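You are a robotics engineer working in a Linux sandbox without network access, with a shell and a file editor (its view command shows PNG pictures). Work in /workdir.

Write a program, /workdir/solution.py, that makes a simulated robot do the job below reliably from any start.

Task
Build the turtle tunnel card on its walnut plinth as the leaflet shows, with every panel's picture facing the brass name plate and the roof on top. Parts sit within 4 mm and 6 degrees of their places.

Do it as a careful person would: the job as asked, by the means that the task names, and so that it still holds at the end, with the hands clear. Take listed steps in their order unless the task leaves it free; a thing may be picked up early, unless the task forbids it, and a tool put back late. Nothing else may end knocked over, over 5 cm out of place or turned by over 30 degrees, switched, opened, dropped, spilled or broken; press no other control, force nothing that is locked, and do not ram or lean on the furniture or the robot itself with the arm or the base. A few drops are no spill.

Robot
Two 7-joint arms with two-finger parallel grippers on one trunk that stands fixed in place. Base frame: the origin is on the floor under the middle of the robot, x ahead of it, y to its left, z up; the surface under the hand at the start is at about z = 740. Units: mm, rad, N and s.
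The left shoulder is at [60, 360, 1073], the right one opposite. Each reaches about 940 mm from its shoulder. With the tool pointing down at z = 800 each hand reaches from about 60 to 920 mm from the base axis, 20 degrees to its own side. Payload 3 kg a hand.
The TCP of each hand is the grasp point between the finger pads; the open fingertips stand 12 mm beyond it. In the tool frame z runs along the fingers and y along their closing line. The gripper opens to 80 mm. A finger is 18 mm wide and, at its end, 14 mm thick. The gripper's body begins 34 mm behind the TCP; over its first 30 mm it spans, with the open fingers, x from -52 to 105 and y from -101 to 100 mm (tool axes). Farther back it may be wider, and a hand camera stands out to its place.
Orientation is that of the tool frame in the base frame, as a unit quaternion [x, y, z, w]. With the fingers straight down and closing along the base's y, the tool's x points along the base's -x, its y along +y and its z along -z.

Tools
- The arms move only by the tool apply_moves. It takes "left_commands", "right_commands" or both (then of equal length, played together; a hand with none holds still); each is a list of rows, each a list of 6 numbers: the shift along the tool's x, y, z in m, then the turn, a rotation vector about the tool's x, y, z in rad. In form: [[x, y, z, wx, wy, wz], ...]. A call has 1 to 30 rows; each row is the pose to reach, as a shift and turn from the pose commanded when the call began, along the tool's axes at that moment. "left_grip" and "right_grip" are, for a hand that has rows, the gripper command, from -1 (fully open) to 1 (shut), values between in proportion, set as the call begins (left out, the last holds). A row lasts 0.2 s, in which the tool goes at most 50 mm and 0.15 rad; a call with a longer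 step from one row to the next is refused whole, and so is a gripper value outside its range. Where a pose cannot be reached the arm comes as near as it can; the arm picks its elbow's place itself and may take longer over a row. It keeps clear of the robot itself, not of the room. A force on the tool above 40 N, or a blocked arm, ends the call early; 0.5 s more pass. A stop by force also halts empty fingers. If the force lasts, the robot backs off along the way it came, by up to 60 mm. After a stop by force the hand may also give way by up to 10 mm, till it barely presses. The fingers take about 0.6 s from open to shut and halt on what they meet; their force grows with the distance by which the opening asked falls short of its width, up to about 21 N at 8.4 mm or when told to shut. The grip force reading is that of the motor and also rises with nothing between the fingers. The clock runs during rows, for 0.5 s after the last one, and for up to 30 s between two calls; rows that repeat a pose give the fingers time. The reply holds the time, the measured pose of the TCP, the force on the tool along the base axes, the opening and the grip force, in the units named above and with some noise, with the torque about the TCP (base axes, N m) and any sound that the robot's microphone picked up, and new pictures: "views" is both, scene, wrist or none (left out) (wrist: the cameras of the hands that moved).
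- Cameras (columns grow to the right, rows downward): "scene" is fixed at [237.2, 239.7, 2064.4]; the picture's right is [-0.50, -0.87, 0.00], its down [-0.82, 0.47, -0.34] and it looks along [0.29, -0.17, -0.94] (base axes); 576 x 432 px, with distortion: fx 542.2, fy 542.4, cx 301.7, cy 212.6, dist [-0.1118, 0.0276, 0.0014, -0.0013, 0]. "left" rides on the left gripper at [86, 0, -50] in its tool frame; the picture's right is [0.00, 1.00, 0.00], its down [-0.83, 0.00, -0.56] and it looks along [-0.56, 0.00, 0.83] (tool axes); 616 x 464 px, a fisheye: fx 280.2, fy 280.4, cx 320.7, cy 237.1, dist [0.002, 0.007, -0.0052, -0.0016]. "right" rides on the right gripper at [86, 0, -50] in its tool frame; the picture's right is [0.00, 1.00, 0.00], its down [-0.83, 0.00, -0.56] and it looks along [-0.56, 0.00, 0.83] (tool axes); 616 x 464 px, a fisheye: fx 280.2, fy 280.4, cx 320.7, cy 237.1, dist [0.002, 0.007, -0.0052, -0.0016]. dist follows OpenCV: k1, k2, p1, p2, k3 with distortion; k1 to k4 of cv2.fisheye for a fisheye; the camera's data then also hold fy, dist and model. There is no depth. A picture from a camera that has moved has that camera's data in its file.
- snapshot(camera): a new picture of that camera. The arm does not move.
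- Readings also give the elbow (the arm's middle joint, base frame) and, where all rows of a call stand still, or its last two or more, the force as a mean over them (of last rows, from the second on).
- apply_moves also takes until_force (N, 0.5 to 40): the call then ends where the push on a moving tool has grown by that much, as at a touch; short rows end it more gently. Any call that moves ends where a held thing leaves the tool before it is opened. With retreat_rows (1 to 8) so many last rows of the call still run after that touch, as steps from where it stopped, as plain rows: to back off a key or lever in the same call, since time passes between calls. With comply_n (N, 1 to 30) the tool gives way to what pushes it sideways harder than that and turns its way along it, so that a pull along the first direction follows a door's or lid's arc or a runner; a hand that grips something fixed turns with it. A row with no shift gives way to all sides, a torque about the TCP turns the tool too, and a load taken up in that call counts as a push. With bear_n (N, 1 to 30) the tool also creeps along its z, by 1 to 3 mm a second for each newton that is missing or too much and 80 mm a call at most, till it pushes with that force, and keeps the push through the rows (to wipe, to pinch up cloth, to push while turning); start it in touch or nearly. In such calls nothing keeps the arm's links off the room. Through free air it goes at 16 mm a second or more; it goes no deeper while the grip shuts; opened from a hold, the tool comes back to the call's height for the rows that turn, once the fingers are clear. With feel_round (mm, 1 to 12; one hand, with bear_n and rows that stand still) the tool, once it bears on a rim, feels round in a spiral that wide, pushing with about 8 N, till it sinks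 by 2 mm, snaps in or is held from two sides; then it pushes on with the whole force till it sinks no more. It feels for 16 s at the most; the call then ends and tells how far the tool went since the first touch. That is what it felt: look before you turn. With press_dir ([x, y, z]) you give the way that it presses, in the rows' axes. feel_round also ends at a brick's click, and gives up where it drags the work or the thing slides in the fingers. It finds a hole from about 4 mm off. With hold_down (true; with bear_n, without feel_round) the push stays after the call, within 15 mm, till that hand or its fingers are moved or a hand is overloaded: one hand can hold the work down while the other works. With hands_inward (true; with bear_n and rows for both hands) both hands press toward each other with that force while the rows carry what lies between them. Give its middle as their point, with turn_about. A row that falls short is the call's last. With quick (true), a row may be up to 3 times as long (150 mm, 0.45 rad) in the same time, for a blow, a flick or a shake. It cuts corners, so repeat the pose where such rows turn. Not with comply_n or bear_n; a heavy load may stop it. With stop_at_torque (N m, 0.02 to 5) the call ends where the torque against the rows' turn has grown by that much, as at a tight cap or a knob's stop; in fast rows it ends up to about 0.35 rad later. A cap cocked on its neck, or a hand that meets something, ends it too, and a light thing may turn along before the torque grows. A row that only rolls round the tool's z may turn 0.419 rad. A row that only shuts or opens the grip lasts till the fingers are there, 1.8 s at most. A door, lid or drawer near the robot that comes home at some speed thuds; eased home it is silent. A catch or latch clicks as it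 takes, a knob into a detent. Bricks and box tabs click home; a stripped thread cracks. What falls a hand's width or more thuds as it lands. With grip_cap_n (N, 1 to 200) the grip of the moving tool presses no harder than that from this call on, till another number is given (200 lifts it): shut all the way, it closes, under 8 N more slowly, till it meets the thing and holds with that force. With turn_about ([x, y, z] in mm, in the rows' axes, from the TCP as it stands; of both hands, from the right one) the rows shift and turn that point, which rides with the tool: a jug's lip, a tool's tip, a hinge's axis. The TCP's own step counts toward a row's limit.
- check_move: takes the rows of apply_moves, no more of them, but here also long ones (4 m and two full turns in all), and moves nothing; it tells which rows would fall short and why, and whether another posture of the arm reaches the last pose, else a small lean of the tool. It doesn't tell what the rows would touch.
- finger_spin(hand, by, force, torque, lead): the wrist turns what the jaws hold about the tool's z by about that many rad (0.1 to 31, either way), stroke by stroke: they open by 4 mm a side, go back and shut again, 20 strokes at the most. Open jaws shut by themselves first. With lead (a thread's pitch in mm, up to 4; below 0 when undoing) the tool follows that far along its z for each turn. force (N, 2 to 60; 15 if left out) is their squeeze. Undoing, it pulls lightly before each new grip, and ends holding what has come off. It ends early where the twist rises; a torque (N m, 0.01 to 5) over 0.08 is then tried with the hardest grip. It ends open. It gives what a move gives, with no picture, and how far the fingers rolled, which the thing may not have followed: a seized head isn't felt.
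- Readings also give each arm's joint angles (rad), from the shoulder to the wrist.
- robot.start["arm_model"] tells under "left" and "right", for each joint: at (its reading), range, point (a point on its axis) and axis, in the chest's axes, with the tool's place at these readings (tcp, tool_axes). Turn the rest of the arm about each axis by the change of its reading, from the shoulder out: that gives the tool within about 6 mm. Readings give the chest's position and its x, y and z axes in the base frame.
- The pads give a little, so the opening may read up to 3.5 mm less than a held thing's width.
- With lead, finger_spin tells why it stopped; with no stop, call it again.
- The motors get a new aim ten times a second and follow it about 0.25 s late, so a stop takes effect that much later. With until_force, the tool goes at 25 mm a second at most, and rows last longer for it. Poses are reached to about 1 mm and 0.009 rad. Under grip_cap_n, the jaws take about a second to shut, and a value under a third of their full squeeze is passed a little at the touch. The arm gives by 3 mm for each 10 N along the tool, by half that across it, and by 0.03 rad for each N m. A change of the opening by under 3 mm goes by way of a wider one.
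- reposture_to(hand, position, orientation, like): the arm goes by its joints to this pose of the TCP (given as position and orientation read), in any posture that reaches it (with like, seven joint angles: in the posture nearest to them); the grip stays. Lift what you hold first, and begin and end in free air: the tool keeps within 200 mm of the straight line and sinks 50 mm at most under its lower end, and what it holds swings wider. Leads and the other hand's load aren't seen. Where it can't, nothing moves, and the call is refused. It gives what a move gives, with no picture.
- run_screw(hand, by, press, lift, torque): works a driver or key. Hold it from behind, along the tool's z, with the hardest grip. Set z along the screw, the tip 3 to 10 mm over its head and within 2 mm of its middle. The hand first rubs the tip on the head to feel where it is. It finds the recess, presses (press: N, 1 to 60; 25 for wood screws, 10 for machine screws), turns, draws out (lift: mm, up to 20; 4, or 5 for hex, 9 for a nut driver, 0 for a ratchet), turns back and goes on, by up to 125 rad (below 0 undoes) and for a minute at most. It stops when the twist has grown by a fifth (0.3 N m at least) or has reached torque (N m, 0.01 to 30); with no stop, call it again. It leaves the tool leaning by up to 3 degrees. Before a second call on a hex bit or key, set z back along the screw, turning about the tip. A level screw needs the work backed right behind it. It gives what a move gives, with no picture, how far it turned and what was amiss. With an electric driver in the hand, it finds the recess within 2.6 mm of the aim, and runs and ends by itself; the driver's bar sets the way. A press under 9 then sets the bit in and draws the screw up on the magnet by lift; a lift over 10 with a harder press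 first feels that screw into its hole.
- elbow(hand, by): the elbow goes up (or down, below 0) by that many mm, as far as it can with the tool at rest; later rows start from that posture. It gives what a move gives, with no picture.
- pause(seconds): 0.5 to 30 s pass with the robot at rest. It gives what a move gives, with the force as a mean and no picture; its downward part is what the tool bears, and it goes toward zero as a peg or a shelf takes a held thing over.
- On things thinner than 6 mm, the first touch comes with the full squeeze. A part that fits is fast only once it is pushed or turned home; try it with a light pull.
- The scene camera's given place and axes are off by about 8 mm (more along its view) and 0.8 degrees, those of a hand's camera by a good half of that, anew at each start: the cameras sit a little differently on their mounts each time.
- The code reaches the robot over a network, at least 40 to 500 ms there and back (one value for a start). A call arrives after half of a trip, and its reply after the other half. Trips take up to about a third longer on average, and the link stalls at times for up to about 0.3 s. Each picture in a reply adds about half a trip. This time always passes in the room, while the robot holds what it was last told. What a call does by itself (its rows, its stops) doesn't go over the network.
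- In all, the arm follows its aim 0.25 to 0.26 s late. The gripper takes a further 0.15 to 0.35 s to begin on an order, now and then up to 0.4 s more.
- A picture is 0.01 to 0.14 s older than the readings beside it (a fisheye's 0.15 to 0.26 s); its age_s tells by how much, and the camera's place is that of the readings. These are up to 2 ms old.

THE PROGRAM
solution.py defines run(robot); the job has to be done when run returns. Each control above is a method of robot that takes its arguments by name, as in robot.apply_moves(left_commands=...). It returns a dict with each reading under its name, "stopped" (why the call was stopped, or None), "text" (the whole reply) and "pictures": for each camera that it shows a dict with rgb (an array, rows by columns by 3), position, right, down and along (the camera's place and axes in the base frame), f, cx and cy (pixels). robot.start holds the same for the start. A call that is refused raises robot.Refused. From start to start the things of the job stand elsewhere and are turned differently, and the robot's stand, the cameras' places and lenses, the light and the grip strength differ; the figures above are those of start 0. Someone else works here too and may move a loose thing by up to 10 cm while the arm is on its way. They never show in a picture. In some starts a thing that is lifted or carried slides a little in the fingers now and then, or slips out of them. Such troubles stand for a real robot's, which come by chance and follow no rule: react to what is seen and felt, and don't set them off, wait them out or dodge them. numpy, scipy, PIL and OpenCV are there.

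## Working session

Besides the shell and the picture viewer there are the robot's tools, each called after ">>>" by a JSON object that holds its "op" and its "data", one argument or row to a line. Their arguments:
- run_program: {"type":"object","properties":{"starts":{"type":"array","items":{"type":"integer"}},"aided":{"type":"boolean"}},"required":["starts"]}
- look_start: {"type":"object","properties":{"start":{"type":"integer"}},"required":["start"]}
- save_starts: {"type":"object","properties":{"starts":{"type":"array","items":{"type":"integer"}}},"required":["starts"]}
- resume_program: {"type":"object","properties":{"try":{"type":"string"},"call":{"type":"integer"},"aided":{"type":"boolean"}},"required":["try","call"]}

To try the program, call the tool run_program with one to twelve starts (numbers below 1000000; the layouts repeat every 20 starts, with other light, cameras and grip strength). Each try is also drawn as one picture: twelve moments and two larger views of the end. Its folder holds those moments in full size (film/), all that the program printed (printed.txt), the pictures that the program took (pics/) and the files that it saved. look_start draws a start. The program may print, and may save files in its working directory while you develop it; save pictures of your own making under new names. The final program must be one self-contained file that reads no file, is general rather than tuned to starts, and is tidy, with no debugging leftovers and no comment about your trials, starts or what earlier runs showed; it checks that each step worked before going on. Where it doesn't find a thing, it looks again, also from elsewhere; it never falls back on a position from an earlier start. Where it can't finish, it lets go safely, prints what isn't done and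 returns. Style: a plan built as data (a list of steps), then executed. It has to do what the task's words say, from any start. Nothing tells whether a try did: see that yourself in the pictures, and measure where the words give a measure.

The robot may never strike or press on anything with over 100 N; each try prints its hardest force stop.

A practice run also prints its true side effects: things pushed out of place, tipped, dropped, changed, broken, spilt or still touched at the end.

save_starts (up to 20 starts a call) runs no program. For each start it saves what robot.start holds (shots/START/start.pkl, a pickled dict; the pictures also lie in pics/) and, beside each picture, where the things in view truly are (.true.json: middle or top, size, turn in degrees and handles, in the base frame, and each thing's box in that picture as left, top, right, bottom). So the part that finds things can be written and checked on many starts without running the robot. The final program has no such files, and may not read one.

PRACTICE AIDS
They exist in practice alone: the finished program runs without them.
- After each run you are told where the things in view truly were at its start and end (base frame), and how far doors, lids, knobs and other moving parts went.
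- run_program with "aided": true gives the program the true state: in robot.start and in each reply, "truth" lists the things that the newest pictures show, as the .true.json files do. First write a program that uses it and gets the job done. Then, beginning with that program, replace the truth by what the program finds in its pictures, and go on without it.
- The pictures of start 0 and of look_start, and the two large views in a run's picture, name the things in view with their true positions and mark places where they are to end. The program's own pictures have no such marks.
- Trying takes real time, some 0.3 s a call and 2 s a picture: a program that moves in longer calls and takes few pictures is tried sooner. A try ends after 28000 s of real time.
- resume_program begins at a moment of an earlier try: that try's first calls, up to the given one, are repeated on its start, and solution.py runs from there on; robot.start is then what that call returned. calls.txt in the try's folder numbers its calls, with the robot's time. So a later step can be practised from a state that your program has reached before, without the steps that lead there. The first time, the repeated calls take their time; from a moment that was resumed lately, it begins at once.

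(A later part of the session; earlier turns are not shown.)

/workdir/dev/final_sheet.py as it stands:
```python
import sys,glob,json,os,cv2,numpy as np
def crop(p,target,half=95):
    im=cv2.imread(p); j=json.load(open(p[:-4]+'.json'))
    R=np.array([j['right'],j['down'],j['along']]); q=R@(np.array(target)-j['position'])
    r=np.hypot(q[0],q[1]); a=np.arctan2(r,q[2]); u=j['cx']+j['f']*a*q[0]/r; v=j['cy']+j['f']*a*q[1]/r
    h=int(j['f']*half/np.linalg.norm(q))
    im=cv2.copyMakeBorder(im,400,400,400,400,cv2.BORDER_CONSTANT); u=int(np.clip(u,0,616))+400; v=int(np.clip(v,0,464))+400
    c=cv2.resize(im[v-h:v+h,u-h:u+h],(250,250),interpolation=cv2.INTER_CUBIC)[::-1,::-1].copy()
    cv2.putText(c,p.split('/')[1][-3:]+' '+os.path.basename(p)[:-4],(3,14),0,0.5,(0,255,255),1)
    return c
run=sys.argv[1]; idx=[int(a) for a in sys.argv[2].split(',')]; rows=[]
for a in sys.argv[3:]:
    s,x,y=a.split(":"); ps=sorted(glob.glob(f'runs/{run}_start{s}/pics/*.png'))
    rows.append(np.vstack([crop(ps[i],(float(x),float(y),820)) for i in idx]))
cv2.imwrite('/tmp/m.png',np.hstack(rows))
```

>>> {"op": "run_program", "data": {
  "starts": [141,142,143,144,145,146,147,148,149,150]
}}

```text
start 141: the program ran to its end; ended at 552 s after 288 calls; force stops 0; side effects: none; picture: runs/088_start141/film.png
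truly, at the start (base frame, mm): grooved side wall middle [672.0, 204.0, 805.0], turned -90.0 degrees; grooved side wall middle [672.0, -44.0, 805.0], turned 90.0 degrees; cream window panel middle [719.0, -152.0, 791.0], turned -90.0 degrees; pink coral panel middle [540.0, 312.0, 791.0], turned -90.0 degrees; green turtle panel middle [720.0, 312.0, 791.0], turned -90.0 degrees; teal wave panel middle [650.0, -152.0, 791.0], turned -90.0 degrees; blue bubble panel middle [630.0, 312.0, 791.0], turned -90.0 degrees; walnut roof middle [458.0, -32.0, 761.0], turned 162.0 degrees; walnut plinth middle [629.0, 80.0, 763.0], turned -90.0 degrees; tunnel card board middle [627.0, 80.0, 752.0], turned -90.0 degrees; tunnel card leaflet middle [892.0, 80.0, 873.0], turned -90.0 degrees
truly, at the end (base frame, mm): grooved side wall middle [637.0, 136.0, 813.0], turned -90.0 degrees; grooved side wall middle [637.0, 23.0, 813.0], turned 90.0 degrees; cream window panel middle [601.0, 80.0, 815.0], turned -90.0 degrees; pink coral panel middle [619.0, 80.0, 815.0], turned -90.0 degrees; green turtle panel middle [638.0, 80.0, 815.0], turned -90.0 degrees; teal wave panel middle [655.0, 80.0, 815.0], turned -90.0 degrees; walnut roof middle [638.0, 80.0, 870.0], turned 90.0 degrees
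roof: the fingers did not get hold of the part.

start 142: the program ran to its end; ended at 500 s after 257 calls; force stops 0; side effects: none; picture: runs/088_start142/film.png
truly, at the start (base frame, mm): grooved side wall middle [672.0, 154.0, 805.0], turned -90.0 degrees; grooved side wall middle [672.0, -94.0, 805.0], turned 90.0 degrees; cream window panel middle [719.0, -202.0, 791.0], turned -90.0 degrees; pink coral panel middle [540.0, 262.0, 791.0], turned -90.0 degrees; green turtle panel middle [720.0, 262.0, 791.0], turned -90.0 degrees; teal wave panel middle [650.0, -202.0, 791.0], turned -90.0 degrees; blue bubble panel middle [630.0, 262.0, 791.0], turned -90.0 degrees; walnut roof middle [540.0, -233.0, 764.0], turned 8.0 degrees; walnut plinth middle [629.0, 30.0, 763.0], turned -90.0 degrees; tunnel card board middle [627.0, 30.0, 752.0], turned -90.0 degrees; tunnel card leaflet middle [892.0, 30.0, 873.0], turned -90.0 degrees
truly, at the end (base frame, mm): grooved side wall middle [638.0, 87.0, 813.0], turned -90.0 degrees; grooved side wall middle [637.0, -26.0, 813.0], turned 90.0 degrees; cream window panel middle [602.0, 30.0, 815.0], turned -90.0 degrees; pink coral panel middle [620.0, 31.0, 815.0], turned -90.0 degrees; green turtle panel middle [637.0, 30.0, 815.0], turned -90.0 degrees; teal wave panel middle [655.0, 31.0, 815.0], turned -90.0 degrees; walnut roof middle [637.0, 31.0, 870.0], turned 90.0 degrees

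start 143: the program ran to its end; ended at 437 s after 264 calls; force stops 0; side effects: none; picture: runs/088_start143/film.png
truly, at the start (base frame, mm): grooved side wall middle [722.0, 254.0, 805.0], turned -90.0 degrees; grooved side wall middle [722.0, 6.0, 805.0], turned 90.0 degrees; cream window panel middle [769.0, -102.0, 791.0], turned -90.0 degrees; pink coral panel middle [590.0, 362.0, 791.0], turned -90.0 degrees; green turtle panel middle [770.0, 362.0, 791.0], turned -90.0 degrees; teal wave panel middle [700.0, -102.0, 791.0], turned -90.0 degrees; blue bubble panel middle [680.0, 362.0, 791.0], turned -90.0 degrees; walnut roof middle [541.0, -117.0, 763.0], turned -4.0 degrees; walnut plinth middle [679.0, 130.0, 763.0], turned -90.0 degrees; tunnel card board middle [677.0, 130.0, 752.0], turned -90.0 degrees
truly, at the end (base frame, mm): grooved side wall middle [688.0, 186.0, 813.0], turned -90.0 degrees; grooved side wall middle [688.0, 73.0, 813.0], turned 90.0 degrees; cream window panel middle [652.0, 129.0, 815.0], turned -90.0 degrees; pink coral panel middle [670.0, 130.0, 815.0], turned -90.0 degrees; green turtle panel middle [688.0, 131.0, 815.0], turned -90.0 degrees; teal wave panel middle [706.0, 129.0, 815.0], turned -90.0 degrees; walnut roof middle [689.0, 130.0, 871.0], turned -90.0 degrees

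start 144: the program ran to its end; ended at 402 s after 257 calls; force stops 0; side effects: none; picture: runs/088_start144/film.png
truly, at the start (base frame, mm): grooved side wall middle [672.0, 154.0, 805.0], turned -90.0 degrees; grooved side wall middle [672.0, -94.0, 805.0], turned 90.0 degrees; cream window panel middle [719.0, -202.0, 791.0], turned -90.0 degrees; pink coral panel middle [540.0, 262.0, 791.0], turned -90.0 degrees; green turtle panel middle [720.0, 262.0, 791.0], turned -90.0 degrees; teal wave panel middle [650.0, -202.0, 791.0], turned -90.0 degrees; blue bubble panel middle [630.0, 262.0, 791.0], turned -90.0 degrees; walnut roof middle [500.0, -156.0, 764.0], turned -75.0 degrees; walnut plinth middle [629.0, 30.0, 763.0], turned -90.0 degrees; tunnel card board middle [627.0, 30.0, 752.0], turned -90.0 degrees
truly, at the end (base frame, mm): grooved side wall middle [639.0, 87.0, 813.0], turned -90.0 degrees; grooved side wall middle [638.0, -27.0, 813.0], turned 90.0 degrees; cream window panel middle [603.0, 29.0, 815.0], turned -90.0 degrees; pink coral panel middle [621.0, 30.0, 815.0], turned -90.0 degrees; green turtle panel middle [639.0, 31.0, 815.0], turned -90.0 degrees; teal wave panel middle [657.0, 31.0, 815.0], turned -90.0 degrees; walnut roof middle [638.0, 30.0, 870.0], turned -91.0 degrees

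start 145: the program ran to its end; ended at 493 s after 262 calls; force stops 0; side effects: none; picture: runs/088_start145/film.png
truly, at the start (base frame, mm): grooved side wall middle [672.0, 154.0, 805.0], turned -90.0 degrees; grooved side wall middle [672.0, -94.0, 805.0], turned 90.0 degrees; cream window panel middle [720.0, -202.0, 791.0], turned -90.0 degrees; pink coral panel middle [539.0, 262.0, 791.0], turned -90.0 degrees; green turtle panel middle [720.0, 262.0, 791.0], turned -90.0 degrees; teal wave panel middle [650.0, -202.0, 791.0], turned -90.0 degrees; blue bubble panel middle [630.0, 262.0, 791.0], turned -90.0 degrees; walnut roof middle [475.0, -139.0, 761.0], turned 95.0 degrees; walnut plinth middle [629.0, 30.0, 763.0], turned -90.0 degrees; tunnel card board middle [627.0, 30.0, 752.0], turned -90.0 degrees; tunnel card leaflet middle [892.0, 30.0, 873.0], turned -90.0 degrees
truly, at the end (base frame, mm): grooved side wall middle [639.0, 88.0, 813.0], turned -90.0 degrees; grooved side wall middle [638.0, -25.0, 813.0], turned 90.0 degrees; cream window panel middle [603.0, 30.0, 815.0], turned -90.0 degrees; pink coral panel middle [621.0, 32.0, 815.0], turned -90.0 degrees; green turtle panel middle [638.0, 30.0, 815.0], turned -90.0 degrees; teal wave panel middle [656.0, 31.0, 815.0], turned -90.0 degrees; walnut roof middle [639.0, 30.0, 870.0], turned 90.0 degrees

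start 146: the program ran to its end; ended at 403 s after 257 calls; force stops 0; side effects: none; picture: runs/088_start146/film.png
truly, at the start (base frame, mm): grooved side wall middle [672.0, 154.0, 805.0], turned -90.0 degrees; grooved side wall middle [672.0, -94.0, 805.0], turned 90.0 degrees; cream window panel middle [720.0, -202.0, 791.0], turned -90.0 degrees; pink coral panel middle [539.0, 262.0, 791.0], turned -90.0 degrees; green turtle panel middle [720.0, 262.0, 791.0], turned -90.0 degrees; teal wave panel middle [650.0, -202.0, 791.0], turned -90.0 degrees; blue bubble panel middle [630.0, 262.0, 791.0], turned -90.0 degrees; walnut roof middle [514.0, -170.0, 764.0], turned -41.0 degrees; walnut plinth middle [629.0, 30.0, 763.0], turned -90.0 degrees; tunnel card board middle [627.0, 30.0, 752.0], turned -90.0 degrees
truly, at the end (base frame, mm): grooved side wall middle [639.0, 87.0, 813.0], turned -90.0 degrees; grooved side wall middle [638.0, -26.0, 813.0], turned 90.0 degrees; cream window panel middle [602.0, 30.0, 815.0], turned -90.0 degrees; pink coral panel middle [621.0, 31.0, 815.0], turned -90.0 degrees; green turtle panel middle [638.0, 30.0, 815.0], turned -90.0 degrees; teal wave panel middle [656.0, 30.0, 815.0], turned -90.0 degrees; walnut roof middle [638.0, 32.0, 870.0], turned -90.0 degrees

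start 147: the program ran to its end; ended at 422 s after 272 calls; force stops 0; side effects: none; picture: runs/088_start147/film.png
truly, at the start (base frame, mm): grooved side wall middle [672.0, 154.0, 805.0], turned -90.0 degrees; grooved side wall middle [672.0, -94.0, 805.0], turned 90.0 degrees; cream window panel middle [720.0, -202.0, 791.0], turned -90.0 degrees; pink coral panel middle [539.0, 262.0, 791.0], turned -90.0 degrees; green turtle panel middle [720.0, 262.0, 791.0], turned -90.0 degrees; teal wave panel middle [650.0, -202.0, 791.0], turned -90.0 degrees; blue bubble panel middle [630.0, 262.0, 791.0], turned -90.0 degrees; walnut roof middle [480.0, -145.0, 762.0], turned -121.0 degrees; walnut plinth middle [629.0, 30.0, 763.0], turned -90.0 degrees; tunnel card board middle [627.0, 30.0, 752.0], turned -90.0 degrees; tunnel card leaflet middle [892.0, 30.0, 873.0], turned -90.0 degrees
truly, at the end (base frame, mm): grooved side wall middle [638.0, 88.0, 813.0], turned -90.0 degrees; grooved side wall middle [639.0, -25.0, 813.0], turned 90.0 degrees; cream window panel middle [602.0, 30.0, 815.0], turned -90.0 degrees; pink coral panel middle [620.0, 32.0, 815.0], turned -90.0 degrees; green turtle panel middle [638.0, 31.0, 815.0], turned -90.0 degrees; teal wave panel middle [656.0, 32.0, 815.0], turned -90.0 degrees; walnut roof middle [638.0, 31.0, 870.0], turned -89.0 degrees

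start 148: the program ran to its end; ended at 655 s after 399 calls; force stops 0; side effects: none; picture: runs/088_start148/film.png
truly, at the start (base frame, mm): grooved side wall middle [722.0, 154.0, 805.0], turned -90.0 degrees; grooved side wall middle [722.0, -94.0, 805.0], turned 90.0 degrees; cream window panel middle [770.0, -202.0, 791.0], turned -90.0 degrees; pink coral panel middle [589.0, 262.0, 791.0], turned -90.0 degrees; green turtle panel middle [770.0, 262.0, 791.0], turned -90.0 degrees; teal wave panel middle [700.0, -202.0, 791.0], turned -90.0 degrees; blue bubble panel middle [680.0, 262.0, 791.0], turned -90.0 degrees; walnut roof middle [536.0, -164.0, 763.0], turned 136.0 degrees; walnut plinth middle [679.0, 30.0, 763.0], turned -90.0 degrees; tunnel card board middle [677.0, 30.0, 752.0], turned -90.0 degrees
truly, at the end (base frame, mm): grooved side wall middle [687.0, 87.0, 813.0], turned -90.0 degrees; grooved side wall middle [687.0, -26.0, 813.0], turned 90.0 degrees; cream window panel middle [651.0, 31.0, 815.0], turned -90.0 degrees; pink coral panel middle [669.0, 32.0, 815.0], turned -90.0 degrees; green turtle panel middle [687.0, 32.0, 815.0], turned -90.0 degrees; teal wave panel middle [705.0, 31.0, 815.0], turned -90.0 degrees; walnut roof middle [687.0, 31.0, 870.0], turned 90.0 degrees
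cream window panel: a move was stopped: stopped in row 10 (right hand): the held thing left the tool; the commanded pose is now the measured one.
roof: a move was stopped: stopped in row 9 (right hand): the held thing left the tool; the commanded pose is now the measured one.
roof: a move was stopped: stopped in row 1 (right hand): the held thing left the tool; the commanded pose is now the measured one.

start 149: the program ran to its end; ended at 576 s after 293 calls; force stops 0; side effects: none; picture: runs/088_start149/film.png
truly, at the start (base frame, mm): grooved side wall middle [672.0, 154.0, 805.0], turned -90.0 degrees; grooved side wall middle [672.0, -94.0, 805.0], turned 90.0 degrees; cream window panel middle [719.0, -202.0, 791.0], turned -90.0 degrees; pink coral panel middle [540.0, 262.0, 791.0], turned -90.0 degrees; green turtle panel middle [720.0, 262.0, 791.0], turned -90.0 degrees; teal wave panel middle [650.0, -202.0, 791.0], turned -90.0 degrees; blue bubble panel middle [630.0, 262.0, 791.0], turned -90.0 degrees; walnut roof middle [522.0, -241.0, 764.0], turned -171.0 degrees; walnut plinth middle [629.0, 30.0, 763.0], turned -90.0 degrees; tunnel card board middle [627.0, 30.0, 752.0], turned -90.0 degrees; tunnel card leaflet middle [892.0, 30.0, 873.0], turned -90.0 degrees
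truly, at the end (base frame, mm): grooved side wall middle [639.0, 87.0, 813.0], turned -90.0 degrees; grooved side wall middle [639.0, -26.0, 813.0], turned 90.0 degrees; cream window panel middle [603.0, 31.0, 815.0], turned -90.0 degrees; pink coral panel middle [622.0, 30.0, 815.0], turned -90.0 degrees; green turtle panel middle [640.0, 31.0, 815.0], turned -90.0 degrees; teal wave panel middle [658.0, 29.0, 815.0], turned -90.0 degrees; walnut roof middle [639.0, 31.0, 870.0], turned -90.0 degrees
roof: a move was stopped: stopped in row 11 (right hand): the held thing left the tool; the commanded pose is now the measured one.

start 150: the program ran to its end; ended at 543 s after 310 calls; force stops 0; side effects: none; picture: runs/088_start150/film.png
truly, at the start (base frame, mm): grooved side wall middle [672.0, 154.0, 805.0], turned -90.0 degrees; grooved side wall middle [672.0, -94.0, 805.0], turned 90.0 degrees; cream window panel middle [719.0, -202.0, 791.0], turned -90.0 degrees; pink coral panel middle [540.0, 262.0, 791.0], turned -90.0 degrees; green turtle panel middle [720.0, 262.0, 791.0], turned -90.0 degrees; teal wave panel middle [650.0, -202.0, 791.0], turned -90.0 degrees; blue bubble panel middle [630.0, 262.0, 791.0], turned -90.0 degrees; walnut roof middle [519.0, -245.0, 764.0], turned 38.0 degrees; walnut plinth middle [629.0, 30.0, 763.0], turned -90.0 degrees; tunnel card board middle [627.0, 30.0, 752.0], turned -90.0 degrees; tunnel card leaflet middle [892.0, 30.0, 873.0], turned -90.0 degrees
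truly, at the end (base frame, mm): grooved side wall middle [638.0, 89.0, 813.0], turned -90.0 degrees; grooved side wall middle [638.0, -24.0, 813.0], turned 90.0 degrees; cream window panel middle [602.0, 32.0, 815.0], turned -90.0 degrees; pink coral panel middle [621.0, 33.0, 815.0], turned -90.0 degrees; green turtle panel middle [638.0, 32.0, 815.0], turned -90.0 degrees; teal wave panel middle [656.0, 33.0, 815.0], turned -90.0 degrees; walnut roof middle [639.0, 32.0, 870.0], turned 90.0 degrees
teal wave panel: a move was stopped: stopped in row 1 (right hand): the held thing left the tool; the commanded pose is now the measured one.
```

```bash
cd /workdir; cmp solution.py runs/088_start150/solution.py && echo "tested file = final file"; sed -i 's/(250,250)/(300,300)/' dev/final_sheet.py
python3 dev/final_sheet.py 088 -9,-6,-2 141:637:80 142:638:30 143:688:130 144:639:30 145:639:30; cp /tmp/m.png /tmp/a.png
python3 dev/final_sheet.py 088 -9,-6,-2 146:638:30 147:638:30 148:687:30 149:639:30 150:638:32; cp /tmp/m.png /tmp/b.png
```

```text
tested file = final file
```

View /tmp/a.png

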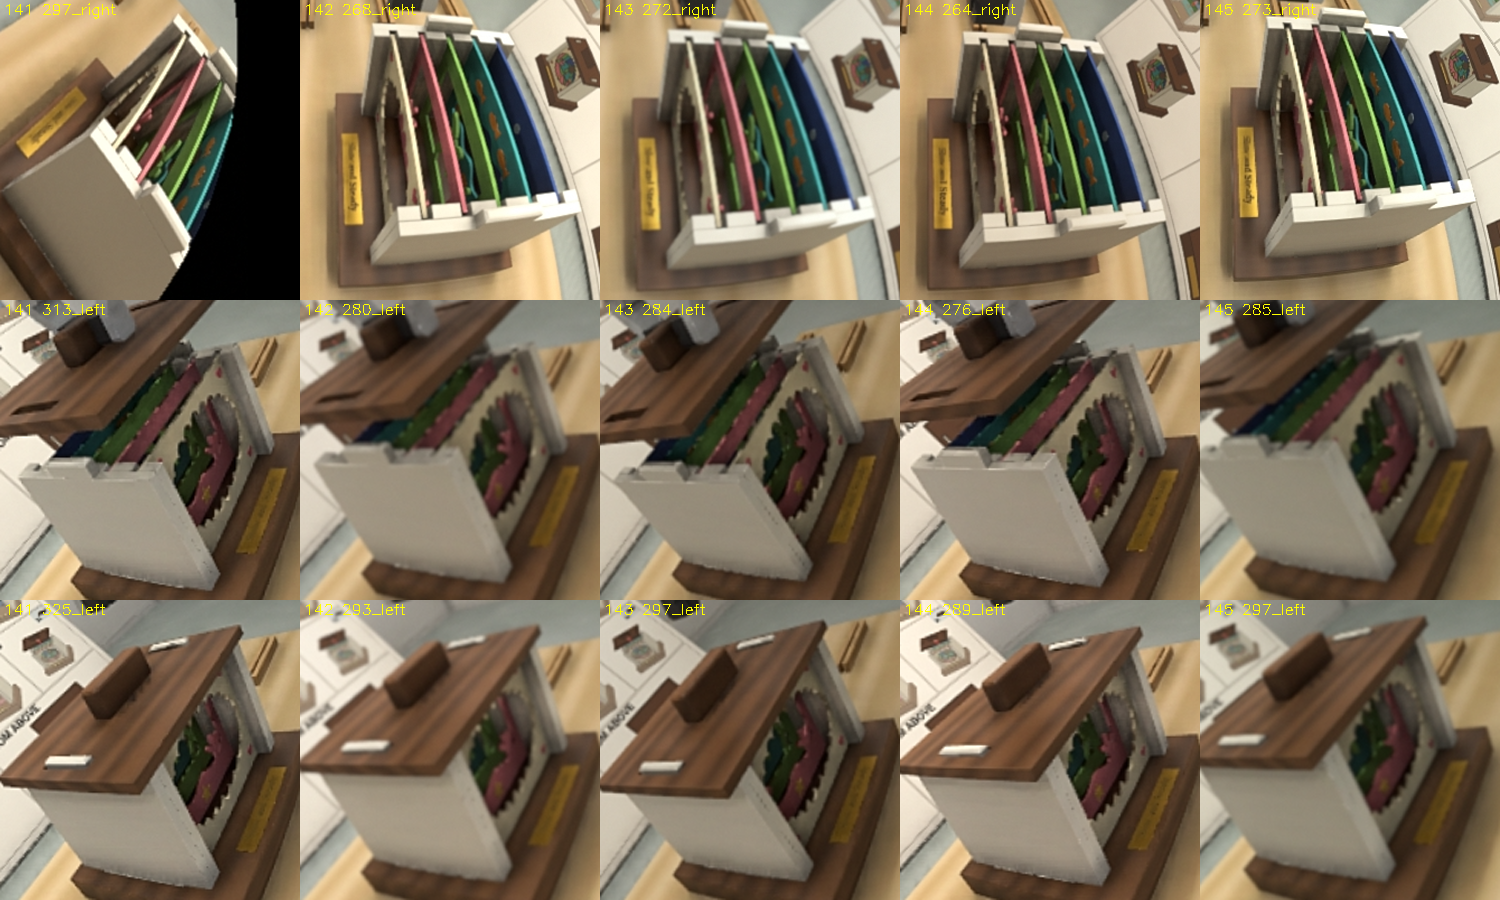

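View /tmp/b.png

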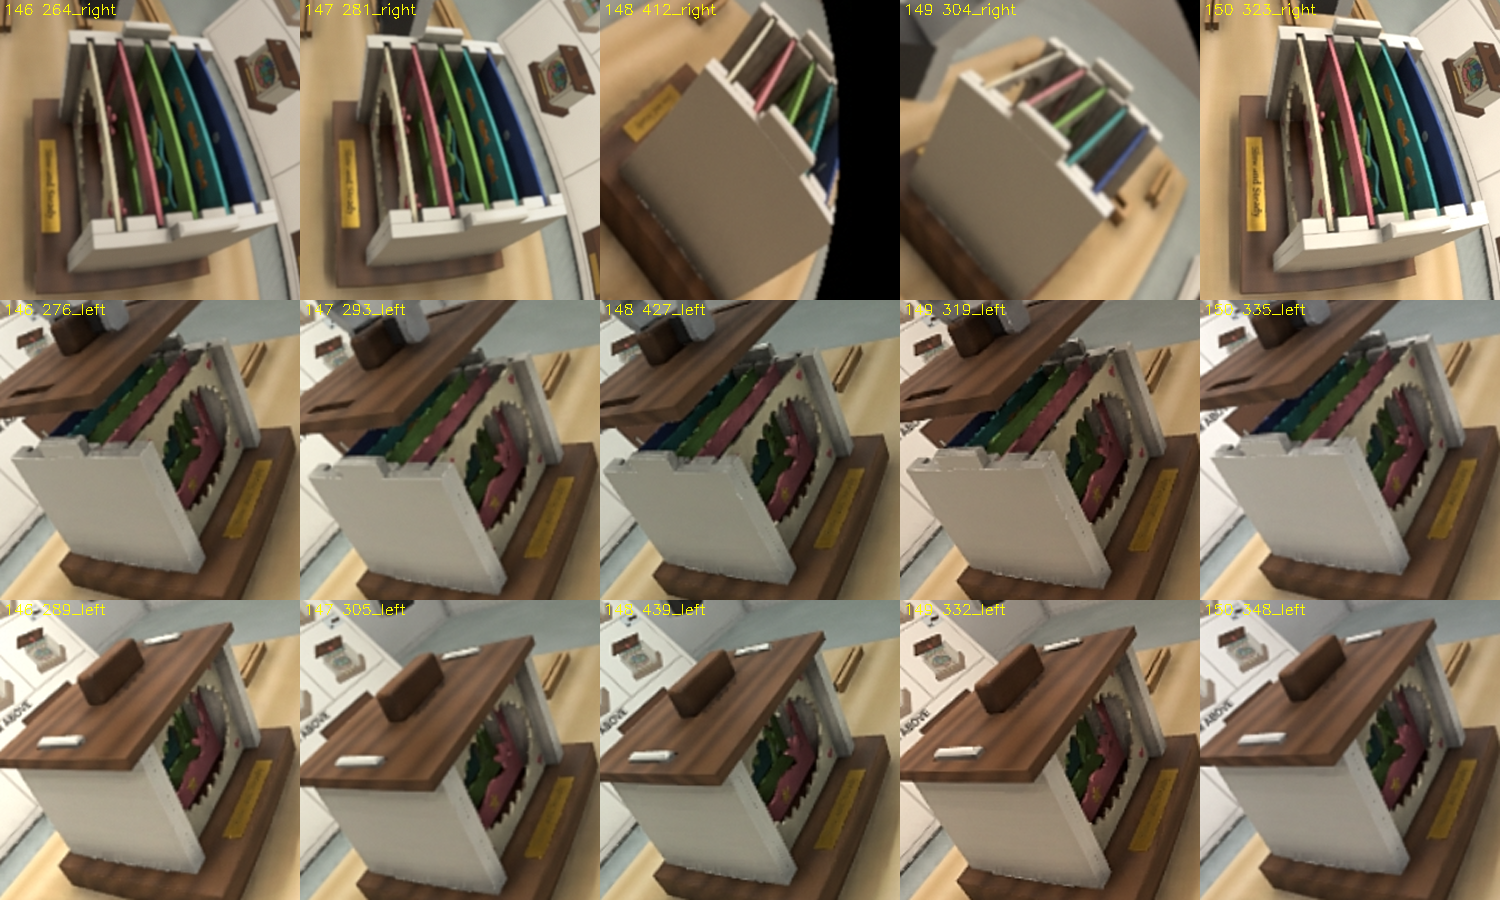

